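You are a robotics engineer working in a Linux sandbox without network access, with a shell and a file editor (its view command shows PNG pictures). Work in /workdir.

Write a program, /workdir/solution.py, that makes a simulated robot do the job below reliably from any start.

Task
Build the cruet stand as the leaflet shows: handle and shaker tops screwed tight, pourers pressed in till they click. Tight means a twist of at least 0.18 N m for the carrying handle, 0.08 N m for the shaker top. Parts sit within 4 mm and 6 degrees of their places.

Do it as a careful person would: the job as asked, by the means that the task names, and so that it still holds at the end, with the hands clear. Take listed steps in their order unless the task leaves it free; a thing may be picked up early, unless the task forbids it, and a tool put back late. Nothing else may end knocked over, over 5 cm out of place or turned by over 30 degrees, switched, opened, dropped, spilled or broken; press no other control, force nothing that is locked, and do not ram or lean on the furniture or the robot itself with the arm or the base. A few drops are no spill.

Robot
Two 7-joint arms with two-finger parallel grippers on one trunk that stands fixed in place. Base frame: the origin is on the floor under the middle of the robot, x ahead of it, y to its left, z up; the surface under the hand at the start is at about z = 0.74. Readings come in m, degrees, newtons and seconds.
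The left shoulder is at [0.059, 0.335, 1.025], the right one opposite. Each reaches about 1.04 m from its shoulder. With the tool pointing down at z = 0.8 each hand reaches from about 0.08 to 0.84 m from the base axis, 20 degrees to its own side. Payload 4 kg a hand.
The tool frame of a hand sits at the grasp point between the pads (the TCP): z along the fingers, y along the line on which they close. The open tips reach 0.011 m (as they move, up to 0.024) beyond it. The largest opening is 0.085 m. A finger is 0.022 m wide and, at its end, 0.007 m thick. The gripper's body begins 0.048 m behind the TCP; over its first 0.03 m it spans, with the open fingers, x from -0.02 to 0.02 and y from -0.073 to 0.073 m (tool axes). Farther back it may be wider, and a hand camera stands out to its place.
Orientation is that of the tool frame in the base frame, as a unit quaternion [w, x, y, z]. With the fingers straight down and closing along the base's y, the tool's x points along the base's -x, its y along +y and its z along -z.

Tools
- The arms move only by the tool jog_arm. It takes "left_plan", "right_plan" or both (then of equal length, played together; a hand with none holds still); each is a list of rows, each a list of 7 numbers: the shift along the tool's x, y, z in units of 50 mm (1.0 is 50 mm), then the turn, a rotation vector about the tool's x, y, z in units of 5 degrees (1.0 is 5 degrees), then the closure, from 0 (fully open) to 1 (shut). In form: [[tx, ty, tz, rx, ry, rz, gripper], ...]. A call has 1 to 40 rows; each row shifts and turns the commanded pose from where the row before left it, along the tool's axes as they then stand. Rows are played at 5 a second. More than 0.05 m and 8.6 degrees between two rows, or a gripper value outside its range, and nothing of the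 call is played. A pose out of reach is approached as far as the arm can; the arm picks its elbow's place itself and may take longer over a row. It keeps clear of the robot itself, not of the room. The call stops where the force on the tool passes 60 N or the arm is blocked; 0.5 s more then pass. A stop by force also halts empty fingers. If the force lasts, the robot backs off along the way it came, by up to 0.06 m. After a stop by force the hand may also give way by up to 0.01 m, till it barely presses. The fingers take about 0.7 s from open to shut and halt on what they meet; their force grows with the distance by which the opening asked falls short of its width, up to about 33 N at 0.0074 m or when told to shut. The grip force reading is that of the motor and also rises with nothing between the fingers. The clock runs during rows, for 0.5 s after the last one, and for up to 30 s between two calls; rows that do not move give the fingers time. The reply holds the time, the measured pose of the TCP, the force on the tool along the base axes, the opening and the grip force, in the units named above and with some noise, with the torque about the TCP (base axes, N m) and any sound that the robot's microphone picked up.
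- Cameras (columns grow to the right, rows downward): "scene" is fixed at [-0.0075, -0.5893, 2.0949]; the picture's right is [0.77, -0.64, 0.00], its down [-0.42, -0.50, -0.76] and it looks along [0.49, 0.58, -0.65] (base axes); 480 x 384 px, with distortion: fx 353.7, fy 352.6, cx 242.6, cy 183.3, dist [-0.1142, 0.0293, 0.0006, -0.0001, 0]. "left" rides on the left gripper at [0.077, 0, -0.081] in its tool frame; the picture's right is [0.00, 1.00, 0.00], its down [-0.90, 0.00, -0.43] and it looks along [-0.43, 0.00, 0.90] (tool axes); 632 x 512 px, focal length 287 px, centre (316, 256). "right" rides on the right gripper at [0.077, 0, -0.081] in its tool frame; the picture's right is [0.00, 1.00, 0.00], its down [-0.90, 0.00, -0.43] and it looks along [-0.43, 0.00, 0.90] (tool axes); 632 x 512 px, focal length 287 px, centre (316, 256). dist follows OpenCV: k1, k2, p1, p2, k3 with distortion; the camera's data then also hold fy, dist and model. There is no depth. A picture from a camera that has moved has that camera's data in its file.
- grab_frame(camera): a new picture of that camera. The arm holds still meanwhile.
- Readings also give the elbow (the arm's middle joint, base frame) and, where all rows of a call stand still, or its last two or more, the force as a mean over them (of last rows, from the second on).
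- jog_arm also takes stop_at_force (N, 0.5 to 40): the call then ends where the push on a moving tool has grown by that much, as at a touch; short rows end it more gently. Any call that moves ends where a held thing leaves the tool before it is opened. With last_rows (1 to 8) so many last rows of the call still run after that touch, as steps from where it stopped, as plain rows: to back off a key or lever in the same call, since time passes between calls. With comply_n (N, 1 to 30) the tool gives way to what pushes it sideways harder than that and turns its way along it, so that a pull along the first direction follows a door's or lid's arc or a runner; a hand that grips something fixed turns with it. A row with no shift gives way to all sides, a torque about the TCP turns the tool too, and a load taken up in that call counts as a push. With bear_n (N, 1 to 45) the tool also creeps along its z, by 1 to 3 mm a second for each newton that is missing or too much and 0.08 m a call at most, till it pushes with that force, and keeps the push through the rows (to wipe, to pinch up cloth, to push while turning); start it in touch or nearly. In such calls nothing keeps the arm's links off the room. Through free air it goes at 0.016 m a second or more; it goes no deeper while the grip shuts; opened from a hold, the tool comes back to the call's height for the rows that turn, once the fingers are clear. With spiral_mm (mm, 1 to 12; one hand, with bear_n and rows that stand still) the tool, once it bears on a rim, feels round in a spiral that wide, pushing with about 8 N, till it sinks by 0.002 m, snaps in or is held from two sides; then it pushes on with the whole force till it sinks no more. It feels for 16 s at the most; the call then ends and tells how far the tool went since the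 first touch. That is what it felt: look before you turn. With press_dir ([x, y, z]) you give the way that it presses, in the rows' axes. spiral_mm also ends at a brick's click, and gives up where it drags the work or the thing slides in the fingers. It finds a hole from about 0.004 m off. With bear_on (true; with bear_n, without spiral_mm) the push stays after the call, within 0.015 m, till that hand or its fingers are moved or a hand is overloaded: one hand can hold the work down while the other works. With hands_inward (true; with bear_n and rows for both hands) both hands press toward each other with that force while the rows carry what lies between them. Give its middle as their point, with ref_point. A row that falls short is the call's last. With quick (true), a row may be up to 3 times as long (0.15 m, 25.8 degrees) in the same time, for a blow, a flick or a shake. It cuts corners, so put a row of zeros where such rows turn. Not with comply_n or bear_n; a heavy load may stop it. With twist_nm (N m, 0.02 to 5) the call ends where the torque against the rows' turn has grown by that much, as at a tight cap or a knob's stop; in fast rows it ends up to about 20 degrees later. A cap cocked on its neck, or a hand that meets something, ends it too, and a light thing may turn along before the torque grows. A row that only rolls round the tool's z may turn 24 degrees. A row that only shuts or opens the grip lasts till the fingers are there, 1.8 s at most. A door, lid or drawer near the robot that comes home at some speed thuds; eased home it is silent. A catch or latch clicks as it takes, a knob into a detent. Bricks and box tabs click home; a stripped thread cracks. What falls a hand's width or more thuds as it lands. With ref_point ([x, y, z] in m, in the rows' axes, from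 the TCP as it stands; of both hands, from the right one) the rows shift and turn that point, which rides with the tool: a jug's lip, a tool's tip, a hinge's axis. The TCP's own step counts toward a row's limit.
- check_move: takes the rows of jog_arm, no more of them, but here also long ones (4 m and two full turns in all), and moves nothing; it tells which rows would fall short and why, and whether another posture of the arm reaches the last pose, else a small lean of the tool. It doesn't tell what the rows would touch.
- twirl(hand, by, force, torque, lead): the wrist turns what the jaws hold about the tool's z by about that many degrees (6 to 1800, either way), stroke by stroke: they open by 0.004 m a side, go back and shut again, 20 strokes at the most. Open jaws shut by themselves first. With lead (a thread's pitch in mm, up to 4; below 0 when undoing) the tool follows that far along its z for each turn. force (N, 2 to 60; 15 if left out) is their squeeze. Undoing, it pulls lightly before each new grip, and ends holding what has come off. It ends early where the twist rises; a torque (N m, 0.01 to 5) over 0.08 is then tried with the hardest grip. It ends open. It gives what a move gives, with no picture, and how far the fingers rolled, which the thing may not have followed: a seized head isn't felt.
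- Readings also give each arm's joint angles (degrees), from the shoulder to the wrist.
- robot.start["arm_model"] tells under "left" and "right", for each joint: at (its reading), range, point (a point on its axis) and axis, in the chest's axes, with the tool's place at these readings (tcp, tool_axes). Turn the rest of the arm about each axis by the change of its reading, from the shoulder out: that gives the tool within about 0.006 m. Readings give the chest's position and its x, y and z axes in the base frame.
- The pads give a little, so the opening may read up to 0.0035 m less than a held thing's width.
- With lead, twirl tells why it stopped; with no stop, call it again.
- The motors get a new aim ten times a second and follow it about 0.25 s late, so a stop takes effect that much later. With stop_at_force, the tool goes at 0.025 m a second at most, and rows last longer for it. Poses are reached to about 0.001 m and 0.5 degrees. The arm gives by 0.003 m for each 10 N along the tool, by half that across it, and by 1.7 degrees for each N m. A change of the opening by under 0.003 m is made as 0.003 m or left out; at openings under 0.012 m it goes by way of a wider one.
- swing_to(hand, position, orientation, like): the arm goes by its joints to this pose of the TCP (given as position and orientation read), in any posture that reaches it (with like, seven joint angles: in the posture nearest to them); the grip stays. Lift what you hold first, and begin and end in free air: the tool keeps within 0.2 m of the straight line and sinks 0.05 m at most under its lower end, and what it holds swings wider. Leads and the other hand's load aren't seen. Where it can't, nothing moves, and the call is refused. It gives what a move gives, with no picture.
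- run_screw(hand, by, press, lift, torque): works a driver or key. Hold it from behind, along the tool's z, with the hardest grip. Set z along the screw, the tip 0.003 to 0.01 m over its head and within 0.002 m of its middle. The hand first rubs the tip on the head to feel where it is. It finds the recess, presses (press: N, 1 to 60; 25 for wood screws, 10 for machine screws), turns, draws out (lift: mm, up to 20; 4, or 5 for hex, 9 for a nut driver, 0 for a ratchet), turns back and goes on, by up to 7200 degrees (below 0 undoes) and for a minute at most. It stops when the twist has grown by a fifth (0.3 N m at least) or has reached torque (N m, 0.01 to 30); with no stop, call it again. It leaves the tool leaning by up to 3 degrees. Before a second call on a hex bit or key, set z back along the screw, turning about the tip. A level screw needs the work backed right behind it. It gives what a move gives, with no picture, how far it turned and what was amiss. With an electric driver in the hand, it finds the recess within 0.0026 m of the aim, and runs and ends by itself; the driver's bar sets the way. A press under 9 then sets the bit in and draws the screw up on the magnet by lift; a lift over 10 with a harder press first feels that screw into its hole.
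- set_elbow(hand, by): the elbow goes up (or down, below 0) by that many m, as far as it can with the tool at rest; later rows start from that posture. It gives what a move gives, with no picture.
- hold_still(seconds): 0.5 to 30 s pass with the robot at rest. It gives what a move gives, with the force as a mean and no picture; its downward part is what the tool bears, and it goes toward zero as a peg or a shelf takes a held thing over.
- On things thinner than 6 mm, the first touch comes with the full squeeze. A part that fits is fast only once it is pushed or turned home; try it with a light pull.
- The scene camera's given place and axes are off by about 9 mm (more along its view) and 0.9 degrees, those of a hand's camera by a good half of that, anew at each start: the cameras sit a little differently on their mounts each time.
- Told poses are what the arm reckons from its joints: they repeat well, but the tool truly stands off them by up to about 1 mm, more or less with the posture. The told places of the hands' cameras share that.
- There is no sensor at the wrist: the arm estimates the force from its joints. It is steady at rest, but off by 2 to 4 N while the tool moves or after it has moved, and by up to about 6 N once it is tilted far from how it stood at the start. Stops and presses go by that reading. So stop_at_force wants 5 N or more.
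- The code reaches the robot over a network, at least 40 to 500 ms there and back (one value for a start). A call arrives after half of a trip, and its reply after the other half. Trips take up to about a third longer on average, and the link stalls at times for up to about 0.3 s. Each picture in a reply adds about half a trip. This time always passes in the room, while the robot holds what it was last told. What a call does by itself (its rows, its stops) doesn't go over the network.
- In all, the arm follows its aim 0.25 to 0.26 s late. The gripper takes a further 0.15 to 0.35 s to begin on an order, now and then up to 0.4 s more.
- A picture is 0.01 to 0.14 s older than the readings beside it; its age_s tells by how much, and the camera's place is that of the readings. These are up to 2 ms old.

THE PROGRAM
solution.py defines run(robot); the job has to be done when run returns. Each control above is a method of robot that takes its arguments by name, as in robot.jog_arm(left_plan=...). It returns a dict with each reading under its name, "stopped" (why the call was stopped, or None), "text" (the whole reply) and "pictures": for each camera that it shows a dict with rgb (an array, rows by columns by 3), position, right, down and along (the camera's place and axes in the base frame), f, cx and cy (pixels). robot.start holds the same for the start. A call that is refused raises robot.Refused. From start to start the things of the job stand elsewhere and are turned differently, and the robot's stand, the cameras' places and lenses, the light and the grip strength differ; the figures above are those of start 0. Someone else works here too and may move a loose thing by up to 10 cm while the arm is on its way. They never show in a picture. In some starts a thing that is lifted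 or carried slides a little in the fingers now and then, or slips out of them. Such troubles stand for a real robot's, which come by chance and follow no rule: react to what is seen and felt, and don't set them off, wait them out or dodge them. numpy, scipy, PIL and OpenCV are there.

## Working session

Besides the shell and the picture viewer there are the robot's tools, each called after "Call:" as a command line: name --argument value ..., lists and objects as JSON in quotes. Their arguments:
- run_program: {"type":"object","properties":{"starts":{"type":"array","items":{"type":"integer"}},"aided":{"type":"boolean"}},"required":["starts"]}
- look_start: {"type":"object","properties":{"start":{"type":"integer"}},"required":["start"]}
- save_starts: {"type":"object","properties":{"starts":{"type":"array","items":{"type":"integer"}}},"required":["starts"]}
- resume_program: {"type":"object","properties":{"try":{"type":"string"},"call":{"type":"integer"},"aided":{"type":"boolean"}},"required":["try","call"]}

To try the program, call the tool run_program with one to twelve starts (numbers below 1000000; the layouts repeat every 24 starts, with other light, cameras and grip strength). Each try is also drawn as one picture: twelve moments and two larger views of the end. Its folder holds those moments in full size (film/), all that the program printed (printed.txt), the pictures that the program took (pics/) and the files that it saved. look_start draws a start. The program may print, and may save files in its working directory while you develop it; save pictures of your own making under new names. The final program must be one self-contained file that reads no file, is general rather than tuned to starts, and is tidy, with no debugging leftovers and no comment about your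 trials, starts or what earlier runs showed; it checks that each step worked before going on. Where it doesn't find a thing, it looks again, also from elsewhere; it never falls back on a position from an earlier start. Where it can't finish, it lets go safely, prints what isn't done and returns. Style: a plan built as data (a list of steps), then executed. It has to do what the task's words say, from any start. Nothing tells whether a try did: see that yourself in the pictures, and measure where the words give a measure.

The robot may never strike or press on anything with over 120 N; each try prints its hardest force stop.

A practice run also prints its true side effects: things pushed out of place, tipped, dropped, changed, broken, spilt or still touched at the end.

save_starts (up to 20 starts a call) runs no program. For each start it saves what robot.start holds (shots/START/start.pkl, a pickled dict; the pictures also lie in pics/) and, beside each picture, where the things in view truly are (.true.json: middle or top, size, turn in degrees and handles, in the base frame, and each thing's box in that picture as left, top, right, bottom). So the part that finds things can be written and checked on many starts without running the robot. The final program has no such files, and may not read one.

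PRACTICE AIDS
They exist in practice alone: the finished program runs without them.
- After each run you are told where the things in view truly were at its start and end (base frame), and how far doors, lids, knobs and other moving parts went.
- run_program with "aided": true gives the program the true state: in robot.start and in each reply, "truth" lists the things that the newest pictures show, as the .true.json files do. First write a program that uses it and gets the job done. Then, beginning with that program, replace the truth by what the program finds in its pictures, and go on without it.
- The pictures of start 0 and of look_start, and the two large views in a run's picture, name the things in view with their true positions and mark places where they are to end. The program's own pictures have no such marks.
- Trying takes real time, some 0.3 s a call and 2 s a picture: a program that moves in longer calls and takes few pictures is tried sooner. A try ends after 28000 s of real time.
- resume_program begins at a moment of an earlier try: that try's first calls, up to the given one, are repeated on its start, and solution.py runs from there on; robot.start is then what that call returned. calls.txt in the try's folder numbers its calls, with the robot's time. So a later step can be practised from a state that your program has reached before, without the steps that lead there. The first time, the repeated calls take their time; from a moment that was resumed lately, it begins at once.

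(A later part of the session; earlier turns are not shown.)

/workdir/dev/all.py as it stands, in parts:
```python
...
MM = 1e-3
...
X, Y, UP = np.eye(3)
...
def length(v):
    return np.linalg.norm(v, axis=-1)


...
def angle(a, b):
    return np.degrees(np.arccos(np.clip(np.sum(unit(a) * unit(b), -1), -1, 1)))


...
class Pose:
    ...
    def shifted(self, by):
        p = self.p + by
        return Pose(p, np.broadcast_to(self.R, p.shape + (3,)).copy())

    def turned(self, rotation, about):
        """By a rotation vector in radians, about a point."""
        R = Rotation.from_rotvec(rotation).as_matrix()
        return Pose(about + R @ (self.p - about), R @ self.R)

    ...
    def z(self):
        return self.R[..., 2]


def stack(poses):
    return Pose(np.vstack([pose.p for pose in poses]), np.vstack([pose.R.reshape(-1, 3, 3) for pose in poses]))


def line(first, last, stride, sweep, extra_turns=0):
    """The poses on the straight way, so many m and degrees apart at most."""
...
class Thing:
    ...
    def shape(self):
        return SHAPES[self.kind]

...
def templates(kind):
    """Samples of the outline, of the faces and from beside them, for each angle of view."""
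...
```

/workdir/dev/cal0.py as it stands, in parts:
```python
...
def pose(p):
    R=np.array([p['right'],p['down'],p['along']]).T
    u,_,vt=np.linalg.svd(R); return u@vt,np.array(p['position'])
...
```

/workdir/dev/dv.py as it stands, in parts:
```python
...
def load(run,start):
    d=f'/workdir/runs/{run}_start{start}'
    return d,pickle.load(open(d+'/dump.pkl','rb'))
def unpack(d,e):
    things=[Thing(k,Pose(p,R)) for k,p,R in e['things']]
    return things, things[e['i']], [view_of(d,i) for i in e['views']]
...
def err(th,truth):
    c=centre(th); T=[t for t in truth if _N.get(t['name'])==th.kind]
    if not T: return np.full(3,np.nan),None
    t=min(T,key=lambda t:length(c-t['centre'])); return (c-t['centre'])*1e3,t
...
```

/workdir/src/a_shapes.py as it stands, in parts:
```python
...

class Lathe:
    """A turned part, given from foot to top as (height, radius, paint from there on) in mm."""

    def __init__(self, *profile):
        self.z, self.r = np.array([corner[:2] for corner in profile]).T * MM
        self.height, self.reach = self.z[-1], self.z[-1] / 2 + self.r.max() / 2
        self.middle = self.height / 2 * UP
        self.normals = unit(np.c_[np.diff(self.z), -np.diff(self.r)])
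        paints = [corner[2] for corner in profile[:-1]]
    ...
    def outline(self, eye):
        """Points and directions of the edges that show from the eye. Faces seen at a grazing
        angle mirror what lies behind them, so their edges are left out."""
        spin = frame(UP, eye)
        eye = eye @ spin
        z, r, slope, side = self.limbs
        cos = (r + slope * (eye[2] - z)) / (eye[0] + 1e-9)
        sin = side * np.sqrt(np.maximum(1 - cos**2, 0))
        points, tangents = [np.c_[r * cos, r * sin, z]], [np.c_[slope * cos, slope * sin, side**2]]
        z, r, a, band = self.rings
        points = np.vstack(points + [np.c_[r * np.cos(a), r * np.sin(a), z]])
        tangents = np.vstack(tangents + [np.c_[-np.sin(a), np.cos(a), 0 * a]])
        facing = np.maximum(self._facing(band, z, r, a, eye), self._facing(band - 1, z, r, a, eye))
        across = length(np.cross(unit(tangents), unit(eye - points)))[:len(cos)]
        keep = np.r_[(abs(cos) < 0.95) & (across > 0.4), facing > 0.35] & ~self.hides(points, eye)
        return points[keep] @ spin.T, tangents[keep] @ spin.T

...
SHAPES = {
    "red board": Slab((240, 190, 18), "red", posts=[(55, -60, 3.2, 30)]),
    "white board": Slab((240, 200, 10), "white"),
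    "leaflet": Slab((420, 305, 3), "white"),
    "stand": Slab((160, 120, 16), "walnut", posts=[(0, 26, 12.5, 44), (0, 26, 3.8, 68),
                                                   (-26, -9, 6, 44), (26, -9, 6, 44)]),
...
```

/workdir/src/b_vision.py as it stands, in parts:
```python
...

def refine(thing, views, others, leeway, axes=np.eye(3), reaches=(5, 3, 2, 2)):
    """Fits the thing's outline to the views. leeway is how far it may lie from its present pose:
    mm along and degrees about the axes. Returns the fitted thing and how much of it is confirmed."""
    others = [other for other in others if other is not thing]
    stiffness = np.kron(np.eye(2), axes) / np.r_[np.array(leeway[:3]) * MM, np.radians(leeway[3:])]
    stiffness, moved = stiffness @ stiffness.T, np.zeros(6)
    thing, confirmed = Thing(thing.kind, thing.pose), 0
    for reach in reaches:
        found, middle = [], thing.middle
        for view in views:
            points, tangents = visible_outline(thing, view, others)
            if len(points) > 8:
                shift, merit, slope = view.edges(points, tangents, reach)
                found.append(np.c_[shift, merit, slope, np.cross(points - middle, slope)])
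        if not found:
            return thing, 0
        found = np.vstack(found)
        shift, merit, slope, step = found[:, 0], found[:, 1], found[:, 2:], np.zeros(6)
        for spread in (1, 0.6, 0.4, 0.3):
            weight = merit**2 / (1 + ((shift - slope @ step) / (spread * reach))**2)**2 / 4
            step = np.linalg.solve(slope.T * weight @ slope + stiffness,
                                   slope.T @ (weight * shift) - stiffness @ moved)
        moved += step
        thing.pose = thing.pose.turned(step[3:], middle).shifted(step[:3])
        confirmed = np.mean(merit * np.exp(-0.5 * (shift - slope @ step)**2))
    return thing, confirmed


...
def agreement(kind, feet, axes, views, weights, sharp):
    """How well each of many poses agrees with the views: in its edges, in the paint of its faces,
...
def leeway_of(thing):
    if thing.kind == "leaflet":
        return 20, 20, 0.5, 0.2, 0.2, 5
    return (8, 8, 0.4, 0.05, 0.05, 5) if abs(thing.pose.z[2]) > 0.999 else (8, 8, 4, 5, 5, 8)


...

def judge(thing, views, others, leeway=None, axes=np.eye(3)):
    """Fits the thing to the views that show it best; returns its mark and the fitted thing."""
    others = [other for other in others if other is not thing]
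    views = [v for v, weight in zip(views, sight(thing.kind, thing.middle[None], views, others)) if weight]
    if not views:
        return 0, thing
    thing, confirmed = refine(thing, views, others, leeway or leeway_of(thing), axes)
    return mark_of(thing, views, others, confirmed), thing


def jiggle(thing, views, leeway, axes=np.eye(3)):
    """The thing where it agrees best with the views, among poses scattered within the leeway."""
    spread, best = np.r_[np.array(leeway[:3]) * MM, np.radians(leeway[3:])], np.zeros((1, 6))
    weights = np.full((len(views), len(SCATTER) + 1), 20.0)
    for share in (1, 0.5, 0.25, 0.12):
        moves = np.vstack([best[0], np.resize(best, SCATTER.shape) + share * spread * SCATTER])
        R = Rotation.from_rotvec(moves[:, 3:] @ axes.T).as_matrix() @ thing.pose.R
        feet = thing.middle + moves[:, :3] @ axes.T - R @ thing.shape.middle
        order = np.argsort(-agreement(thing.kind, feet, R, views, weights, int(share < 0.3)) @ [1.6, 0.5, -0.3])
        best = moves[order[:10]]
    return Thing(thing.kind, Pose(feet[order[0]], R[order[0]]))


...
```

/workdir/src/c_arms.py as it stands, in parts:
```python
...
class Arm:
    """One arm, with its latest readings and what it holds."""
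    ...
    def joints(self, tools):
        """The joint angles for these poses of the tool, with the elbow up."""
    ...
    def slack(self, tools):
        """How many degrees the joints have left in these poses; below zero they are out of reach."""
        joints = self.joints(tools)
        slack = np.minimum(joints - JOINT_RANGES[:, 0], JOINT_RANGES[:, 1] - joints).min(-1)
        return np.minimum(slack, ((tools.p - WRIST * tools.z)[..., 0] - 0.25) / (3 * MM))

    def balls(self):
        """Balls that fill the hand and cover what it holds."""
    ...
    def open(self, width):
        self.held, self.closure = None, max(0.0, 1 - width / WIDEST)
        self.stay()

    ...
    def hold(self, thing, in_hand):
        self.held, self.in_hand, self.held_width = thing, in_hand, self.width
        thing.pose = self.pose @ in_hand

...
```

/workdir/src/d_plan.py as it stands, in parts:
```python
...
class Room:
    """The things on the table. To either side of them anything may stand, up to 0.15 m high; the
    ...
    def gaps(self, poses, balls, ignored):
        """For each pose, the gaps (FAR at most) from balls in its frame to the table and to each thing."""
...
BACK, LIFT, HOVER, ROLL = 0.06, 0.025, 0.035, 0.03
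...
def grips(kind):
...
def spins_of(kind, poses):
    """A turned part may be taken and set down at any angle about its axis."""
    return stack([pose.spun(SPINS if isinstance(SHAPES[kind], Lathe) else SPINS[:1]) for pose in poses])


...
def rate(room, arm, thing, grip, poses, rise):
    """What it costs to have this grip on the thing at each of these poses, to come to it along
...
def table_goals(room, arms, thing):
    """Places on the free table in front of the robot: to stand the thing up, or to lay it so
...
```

```bash
cd /workdir/dev && sed -n 1,30p p1.py; cat > r1.py <<'E'
from dv import *
import pickle
class R: start=pickle.load(open('/workdir/shots/0/start.pkl','rb'))
def world(run,st,call):
    d,D=load(run,st)
    e=[e for e in D if e['views'][-1]['call']==call][-1]
    things,th,views=unpack(d,e)
    room=Room(); room.things=things
    ac=np.concatenate([(t.pose@t.shape.around)[:,1] for t in things]); room.sides=ac.min()-.06,ac.max()+.06
    arms=[Arm(R,'left'),Arm(R,'right')]
    return room,arms,th,views
if __name__=='__main__':
    room,arms,th,views=world('018',7,356)
    a=arms[1]; a.pose=views[-1].tool; a.width=.0432
    print(a.pose.p,a.pose.z,a.joints(a.pose),a.slack(a.pose), room.gaps(stack([a.pose]),a.balls(),None)*1e3)
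    for dz in (0,.02,.05,.1,.15,.2,.25):
        p=a.pose.shifted(dz*UP); print(dz,a.joints(p),a.slack(p),(room.gaps(stack([p]),a.balls(),None)*1e3).min())
    for t in (0,-1,1):
        L=line(a.pose.shifted(.23*UP),a.rest,.015,5,t); print(t,a.slack(L).min(),abs(np.diff(a.joints(L),axis=0)).max(), a.joints(L)[a.slack(L).argmin()])
    room,arms,th,views=world('018',23,383)
    print(th.pose.p,th.pose.z)
    for a in arms:
      for g in grips('pourer'):
        if g.lean==60: print(a.side,g.hold.R[:,0],g.opening,rate(room,a,th,g,spins_of('pourer',[th.pose]),LIFT).min(), [ (rate(room,a,th,g,spins_of('pourer',G.poses),HOVER).min()) for G in table_goals(room,arms,th)[:1]])
E
python3 r1.py
```

```text
exec(open('/workdir/dev/lib.py').read())
W=pickle.load(open('/workdir/dev/worlds.pkl','rb'))
class FakeRobot:
    start=pickle.load(open('/workdir/shots/0/start.pkl','rb'))
def world(s):
    room=Room(); room.things=[Thing(k,Pose(p.copy(),R.copy())) for k,p,R in W[s][0]]
    for t in room.things:
        if t.kind=='red board' and t.pose.R[0,0]<0: t.pose=t.pose.spun(180)
        if isinstance(t.shape,Lathe): t.pose=Pose(t.pose.p,frame(t.pose.z,UP if abs(t.pose.z[2])<.9 else X))
    ys=np.concatenate([(t.pose@t.shape.around)[:,1] for t in room.things]); room.sides=(ys.min()-.06,ys.max()+.06)
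    return room
SE={'rail':('rail','stand',(0,0,44),24,0,12),'handle':('handle','rail',(0,26,8),16,5,30),'oil':('oil cruet','rail',(-48,26,-28),36,0,30),'vin':('vinegar cruet','rail',(48,26,-28),36,0,30),
'p1':('pourer','oil',(0,0,100),12,4,30),'p2':('pourer','vin',(0,0,100),12,4,30),'salt':('salt shaker','rail',(-52,-33,-28),36,0,30),'pepper':('pepper shaker','rail',(52,-33,-28),36,0,30),
't1':('top','salt',(0,0,60),6,3,30),'t2':('top','pepper',(0,0,60),6,3,30),'pot':('pot','rail',(0,-35,-28),36,0,30)}
def desc(w,t):
    a=w.start@w.grip.hold; b=w.end@w.grip.hold
    return f"{w.arm.side[0]}{w.grip.width*1e3:.0f}{'n' if w.grip.opening-w.grip.width<.007 else ''}a{w.grip.lean}{'' if abs(angle(a.z,-UP)-w.grip.lean)<3 else 'l%.0f'%angle(a.z,-UP)}c{w.cost-(0 if w.goal.seat or t.kind=='stand' else 3 if w.end.z[2]>.9 else 5.5):.0f}{'S' if w.goal.seat else 'U' if w.end.z[2]>.9 else 'L'}"
if __name__=='__main__':
  print({k:len(grips(k)) for k in GRIPS})
  for s in map(int,sys.argv[1:]):
    t0=time.time(); room=world(s); arms=[Arm(FakeRobot,x) for x in('left','right')]; placed={}; out=[]
    st=[t for t in room.things if t.kind=='stand'][0]; placed['stand']=st
    def resting_on(thing):
        return [t for t in room.without(thing) if isinstance(t.shape,Lathe) and min(thing.distance(t.pose@t.shape.around-h*UP).min() for h in(.008,.016,.024))<-.002]
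    def aside(thing):
        for b in resting_on(thing):
            w=plan_transfer(room,arms,b,table_goals(room,arms,b)); out.append('aside '+b.kind+(desc(w,b) if w else 'FAIL'))
            if w: b.pose=w.end
    aside(st); w=plan_transfer(room,arms,st,table_goals(room,arms,st)); out.append('stand'+(desc(w,st) if w else 'FAIL'))
    st.pose=w.end if w else Pose(np.array([.42,0,TABLE]),turn(UP,180))
[ 0.7 -0.2  0.8] [-0.  -0.5 -0.9] [26.2 76.7  0.  18.6 24.7 99.2 61.2] 0.5565742935534495 [[30. 30. 30. 30. 30. 30. 30. 30. 30. 30. 30. 30. 30. 30. 30. 30.]]
0 [26.2 76.7  0.  18.6 24.7 99.2 61.2] 0.5565742935534495 30.0
0.02 [ 26.2  76.1   0.   16.3  24.9 101.8  62.4] -1.7109219792905748 30.0
0.05 [ 26.2  76.2   0.   10.5  25.5 106.9  64.9] -7.515948443574521 30.0
0.1 [ 26.2  76.9   0.    0.   27.2 115.7  69.5] -18.0 30.0
0.15 [ 26.2  73.2   0.    0.   28.1 119.   71.5] -18.0 30.0
0.2 [ 26.2  69.6   0.    0.   29.1 122.1  73.5] -18.0 30.0
0.25 [ 26.2  66.2   0.    0.   30.2 125.1  75.5] -18.0 30.0
0 -18.0 20.028953429155223 [ 25.6  66.9   0.    0.   29.  123.9  76.1]
-1 -18.0 354.9694901936067 [ 26.   67.3   0.    0.   29.5 123.9  79.8]
1 -18.0 356.32172474610104 [ 25.9  67.3   0.    0.   29.4 123.9  69.9]
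[0.4 0.3 0.7] [ 0. -1. -0.]
left [-0.5  0.   0.9] 0.031 inf [np.float64(0.9984171060817741)]
left [-0.5  0.   0.9] 0.026000000000000002 inf [np.float64(0.9984171060817741)]
left [-0.5  0.  -0.9] 0.031 inf [np.float64(inf)]
left [-0.5  0.  -0.9] 0.026000000000000002 inf [np.float64(inf)]
right [-0.5  0.   0.9] 0.031 inf [np.float64(1.117257441545779)]
right [-0.5  0.   0.9] 0.026000000000000002 inf [np.float64(1.117257441545779)]
right [-0.5  0.  -0.9] 0.031 inf [np.float64(inf)]
right [-0.5  0.  -0.9] 0.026000000000000002 inf [np.float64(inf)]
```

```bash
cd /workdir && python3 - <<'E'
s=open('src/b_vision.py').read()
s=s.replace('''def refine(thing, views, others, leeway, axes=np.eye(3), reaches=(5, 3, 2, 2)):
    """Fits the thing's outline to the views. leeway is how far it may lie from its present pose:
    mm along and degrees about the axes. Returns the fitted thing and how much of it is confirmed."""
    others = [other for other in others if other is not thing]
    stiffness = np.kron(np.eye(2), axes) / np.r_[np.array(leeway[:3]) * MM, np.radians(leeway[3:])]
    stiffness, moved = stiffness @ stiffness.T, np.zeros(6)
    thing, confirmed = Thing(thing.kind, thing.pose), 0
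    for reach in reaches:
''','''def refine(thing, views, others, leeway, axes, anchor):
    """Fits the thing's outline to the views. leeway is how far it may lie from the anchor: mm along
    and degrees about the axes. Returns the fitted thing and how much of it is confirmed."""
    stiffness = np.kron(np.eye(2), axes) / np.r_[np.array(leeway[:3]) * MM, np.radians(leeway[3:])]
    stiffness = stiffness @ stiffness.T
    moved = np.r_[thing.middle - anchor.middle, Rotation.from_matrix(thing.pose.R @ anchor.pose.R.T).as_rotvec()]
    thing, confirmed = Thing(thing.kind, thing.pose), 0
    for reach in (5, 3, 2, 2):
''')
s=s.replace('''def judge(thing, views, others, leeway=None, axes=np.eye(3)):''','''def judge(thing, views, others, leeway=None, axes=np.eye(3), anchor=None):''')
s=s.replace('''refine(thing, views, others, leeway or leeway_of(thing), axes)''','''refine(thing, views, others, leeway or leeway_of(thing), axes, anchor or thing)''')
s=s.replace('''        order = np.argsort(-agreement(thing.kind, feet, R, views, weights, int(share < 0.3)) @ [1.6, 0.5, -0.3])
''','''        merit = agreement(thing.kind, feet, R, views, weights, int(share < 0.3)) @ [1.6, 0.5, -0.3]
        order = np.argsort(PEN[0] * length(moves / spread) - merit)
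''').replace("def jiggle","PEN=[0.05]\ndef jiggle")
open('src/b_vision.py','w').write(s)
E
cd dev && cat > h3.py <<'E'
from dv import *
import itertools
cases=[]
for run,st in [('018',7),('018',5),('018',22),('018',23)]:
    d,D=load(run,st)
    for e in D:
        if e['tag']=='hand':
            things,th,(v,)=unpack(d,e)
            if isinstance(th.shape,Lathe) and th.pose.z[2]>.9 and angle(v.tool.z,-UP)<25: cases.append((st,things,th,v))
print(len(cases))
def slides(th,v):
    R=v.tool.R; g=v.tool.p+R[:,2]*.018
    yield th.pose
    for k in (3,7): yield th.pose.shifted(k*MM*UP)
    for k in (-4,4): yield th.pose.shifted(k*MM*R[:,0])
    for k in (-6,6): yield th.pose.turned(np.radians(k)*R[:,1],g)
def est(th,v,others,p):
    axes=v.tool.R; PEN[0]=p['pen']
    m,fit=judge(th,[v],others,p['tight'],axes)
    sl=jiggle(th,[v],p['j'],axes); m2,sl=judge(sl,[v],others,p['l'],axes,th)
    return sl if m2>m+p['gain'] else fit
base=dict(pen=.05,tight=(.3,.1,.3,.1,.3,.1),j=(5,.3,6,.3,7,.3),l=(1,.1,1.5,.1,1.5,.1),gain=.2)
for ch in [{},dict(pen=0),dict(pen=.15),dict(l=(.4,.1,.6,.1,.6,.1)),dict(l=(3,.3,4,.3,4,.3)),dict(gain=.1),dict(tight=(1,.3,1,.3,1,.3))]:
    p={**base,**ch}; E=[]
    for st,things,th,v in cases:
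        others=[t for t in things if t is not th]
        E.append([est(Thing(th.kind,q),v,others,p).pose.p-th.pose.p for q in slides(th,v)])
    E=np.array(E)*1e3; lat=length(E[...,:2]); z=abs(E[...,2])
    print(ch,'\n lat med',np.median(lat,0),'max',lat.max(0),'\n z med',np.median(z,0),'max',z.max(0))
    if not ch:
        for c,l,zz in zip(cases,lat,E[...,2]): print('   ',c[0],c[3].call,c[2].kind,l,zz)
E
time python3 h3.py
```

```text
13
{} 
 lat med [ 0.   0.4  0.   4.   4.  10.3 10.3] max [ 0.5  1.1  0.8  5.   5.4 11.4 11.4] 
 z med [0.  2.1 7.  1.2 0.  0.5 0.5] max [0.7 3.  7.  2.  2.2 1.2 0.6]
    7 125 handle [ 0.1  0.1  0.   4.   4.  10.7 11.4] [-0.   3.   7.  -0.   0.   1.2  0.6]
    7 170 oil cruet [ 0.5  0.7  0.   3.5  5.4 10.3 10.2] [ 0.4  1.6  5.7 -0.6  1.7  0.5  0.6]
    7 249 vinegar cruet [ 0.   0.4  0.   4.8  4.7 10.3 10.3] [ 0.   2.   7.  -1.5  1.7  0.5  0.6]
    7 276 pourer [0.  0.4 0.  2.9 4.  2.1 2.1] [-0.   2.   7.  -1.8 -0.   0.1  0.1]
    7 324 pourer [0.5 0.4 0.  4.  4.  2.1 2.1] [ 0.5  2.1  7.  -0.   0.   0.1  0.1]
    5 209 handle [ 0.   0.   0.   4.   3.9 11.4 11.4] [0.  3.  7.  0.  0.7 0.6 0.5]
    22 178 handle [ 0.   0.8  0.   4.   4.  11.1 11.4] [ 0.   1.7  7.  -0.   0.   0.9  0.6]
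    22 275 oil cruet [ 0.   0.   0.   4.8  4.5 10.3  9.8] [-0.   3.   7.  -1.5  1.3  0.5  0. ]
    22 358 vinegar cruet [ 0.   0.   0.   4.6  4.  10.3 10.3] [ 0.   3.   7.  -1.2 -0.   0.6  0.5]
    23 128 handle [ 0.1  0.1  0.7  2.4  4.  11.4 11.4] [ 0.1  3.   5.3 -2.  -0.   0.7  0.5]
    23 233 oil cruet [ 0.5  1.1  0.   5.   4.4 10.3 10.3] [-0.7  1.3  7.  -2.   0.9  0.5  0.6]
    23 263 vinegar cruet [ 0.   0.1  0.8  4.7  4.5  9.9 10.3] [ 0.   2.1  5.8 -1.8  2.2  0.8  0.5]
    23 291 pourer [0.  0.5 0.  4.  4.  2.1 2.1] [ 0.   2.   7.  -0.   0.   0.1  0.1]
{'pen': 0} 
 lat med [ 0.   0.4  0.   4.   4.  10.3 10.3] max [ 0.5  1.1  0.8  5.1  5.4 11.4 11.4] 
 z med [0.  2.  7.  0.  0.  0.6 0.5] max [0.7 3.  7.  2.2 2.2 1.2 0.6]
{'pen': 0.15} 
 lat med [ 0.   0.4  0.   4.   4.  10.3 10.3] max [ 0.5  1.1  0.8  4.8  5.4 11.4 11.4] 
 z med [0.  2.1 7.  0.6 0.7 0.6 0.5] max [0.7 3.  7.  2.  2.2 1.2 0.6]
{'l': (0.4, 0.1, 0.6, 0.1, 0.6, 0.1)} 
 lat med [ 0.   0.   0.   4.   4.  10.3 10.3] max [ 0.1  0.1  0.   4.   4.  11.4 11.4] 
 z med [0.  3.  7.  0.  0.  0.5 0.5] max [0.1 3.  7.  0.7 0.7 0.7 0.6]
{'l': (3, 0.3, 4, 0.3, 4, 0.3)} 
 lat med [0.  0.6 0.7 1.7 0.9 2.4 2.1] max [ 1.2  2.6  1.6  4.9  3.9 10.3 10.3] 
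 z med [0.  1.3 3.4 1.6 1.5 0.5 0.5] max [0.8 4.5 7.  2.5 3.2 1.7 3.4]
{'gain': 0.1} 
 lat med [ 0.1  0.4  0.7  4.   4.  10.3 10.3] max [ 0.5  1.1  1.8  5.   5.4 11.4 11.4] 
 z med [0.  2.  5.9 1.4 0.7 0.6 0.5] max [0.7 3.  7.  2.  2.2 1.2 0.6]
{'tight': (1, 0.3, 1, 0.3, 1, 0.3)} 
 lat med [ 0.1  0.1  0.1  4.   4.3 10.3 10.2] max [ 0.6  1.1  1.7  5.   5.4 11.3 11.7] 
 z med [0.2 2.5 7.  0.6 0.3 0.7 0.3] max [0.6 2.8 7.2 2.  2.2 1.  0.8]
real	0m24.501s
user	0m24.469s
sys	0m0.195s
```

```bash
cd /workdir/dev && sed -i "s/^for ch in .*/for ch in [dict(l=(6,.3,6,.3,8,.3)),dict(l=(12,.3,12,.3,12,.3)),dict(l=(12,.3,12,.3,12,.3),gain=.1),dict(l=(12,.3,12,.3,12,.3),gain=.1,pen=.1)]:/" h3.py && python3 h3.py && cd .. && cp src/a_shapes.py /tmp/a.bak && sed -i 's/(across > 0.4), facing > 0.35\]/(across > 0.25), facing > 0.15]/' src/a_shapes.py && cd dev && python3 h3.py; cp /tmp/a.bak ../src/a_shapes.py
```

```text
13
{'l': (6, 0.3, 6, 0.3, 8, 0.3)} 
 lat med [0.  0.7 0.8 1.2 0.8 1.1 0.9] max [ 1.6  3.4  3.4  2.8  3.8  3.7 10.3] 
 z med [0.  1.  1.9 1.2 0.8 0.7 0.8] max [1.2 5.6 7.  2.9 2.9 3.3 4.1]
{'l': (12, 0.3, 12, 0.3, 12, 0.3)} 
 lat med [0.  0.8 0.8 0.4 1.  0.9 1.1] max [ 1.6  4.3  3.8  4.3  4.5  3.4 10.3] 
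 z med [0.  1.5 1.2 1.3 1.3 1.  1. ] max [1.7 7.6 7.  4.6 6.6 4.8 4.9]
{'l': (12, 0.3, 12, 0.3, 12, 0.3), 'gain': 0.1} 
 lat med [0.1 0.8 0.9 0.4 1.  0.9 1.1] max [4.4 4.3 4.3 4.3 4.5 3.4 4.8] 
 z med [0.1 1.5 1.2 1.3 1.3 1.  1.8] max [4.8 7.6 8.  4.6 6.6 4.8 5.6]
{'l': (12, 0.3, 12, 0.3, 12, 0.3), 'gain': 0.1, 'pen': 0.1} 
 lat med [0.1 0.8 0.9 0.4 1.4 0.4 0.8] max [4.2 4.4 4.3 5.3 5.4 3.3 5.4] 
 z med [0.1 1.2 1.2 1.4 1.  1.  1.3] max [4.8 7.3 8.  4.6 3.1 4.8 5. ]
13
{'l': (6, 0.3, 6, 0.3, 8, 0.3)} 
 lat med [0.1 0.2 0.3 0.8 0.7 0.9 0.7] max [2.3 2.2 1.7 2.3 2.2 2.4 2.3] 
 z med [0.  1.5 1.3 1.7 0.7 1.9 1.8] max [2.6 3.1 7.  2.8 3.  2.6 2.9]
{'l': (12, 0.3, 12, 0.3, 12, 0.3)} 
 lat med [0.  0.2 0.8 0.8 0.8 0.8 0.8] max [2.3 2.3 2.3 2.3 2.3 2.4 2.3] 
 z med [0.  2.2 0.7 2.2 2.  2.  1.9] max [2.8 3.2 3.5 3.1 3.2 3.  3.1]
{'l': (12, 0.3, 12, 0.3, 12, 0.3), 'gain': 0.1} 
 lat med [0.2 0.3 0.8 0.8 0.8 0.8 0.7] max [2.3 2.3 2.3 2.3 2.3 2.4 2.3] 
 z med [1.9 2.2 0.7 2.2 2.  2.  1.9] max [3.1 3.2 3.5 3.1 3.2 3.  3.1]
{'l': (12, 0.3, 12, 0.3, 12, 0.3), 'gain': 0.1, 'pen': 0.1} 
 lat med [0.2 0.3 0.8 0.8 0.8 1.1 0.8] max [2.3 2.3 3.8 2.3 2.3 5.9 4.8] 
 z med [1.9 2.2 0.7 2.1 0.8 2.2 1.6] max [3.1 3.2 4.2 3.2 3.2 3.  3.1]
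```

```bash
cd /workdir && sed -i 's/(across > 0.4), facing > 0.35\]/(across > GR[0]), facing > GR[1]]/; s/^class Lathe:/GR=[0.4,0.35]\nclass Lathe:/' src/a_shapes.py && cd dev && cat > h4.py <<'E'
from dv import *
cases=[]
for run,st in [('018',7),('018',5),('018',22),('018',23)]:
    d,D=load(run,st)
    for e in D:
        if e['tag']=='confirm' and isinstance(SHAPES[e['things'][e['i']][0]],Lathe):
            cases.append((st,)+unpack(d,e))
for k in SHAPES: templates(k)
res={}
for g in [(.4,.35),(.25,.15),(.25,.35),(.4,.15)]:
    GR[:]=g; out=[]
    for st,things,th,views in cases:
        others=[t for t in things if t is not th]
        trials=[th,jiggle(th,views,leeway_of(th))]
        m,f=max([judge(t,views,others) for t in trials],key=lambda a:a[0])
        e,t=err(f,views[-1].truth); out.append((m,*e))
    res[g]=np.array(out)
np.set_printoptions(precision=2)
for g,o in res.items():
    ok=res[(.4,.35)][:,0]>.6
    print(g,'mark mean/min',o[ok,0].mean().round(2),o[ok,0].min().round(2),'rms',np.sqrt((o[ok,1:]**2).mean(0)),'max',abs(o[ok,1:]).max(0))
E
python3 h4.py
```

```text
(0.4, 0.35) mark mean/min 1.32 0.99 rms [1.43 0.97 1.4 ] max [5.39 3.85 3.32]
(0.25, 0.15) mark mean/min 1.31 0.97 rms [1.45 0.93 1.4 ] max [5.39 3.92 3.25]
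(0.25, 0.35) mark mean/min 1.32 0.99 rms [1.44 0.96 1.4 ] max [5.39 3.85 3.32]
(0.4, 0.15) mark mean/min 1.32 0.97 rms [1.42 0.92 1.41] max [5.39 3.92 3.25]
```

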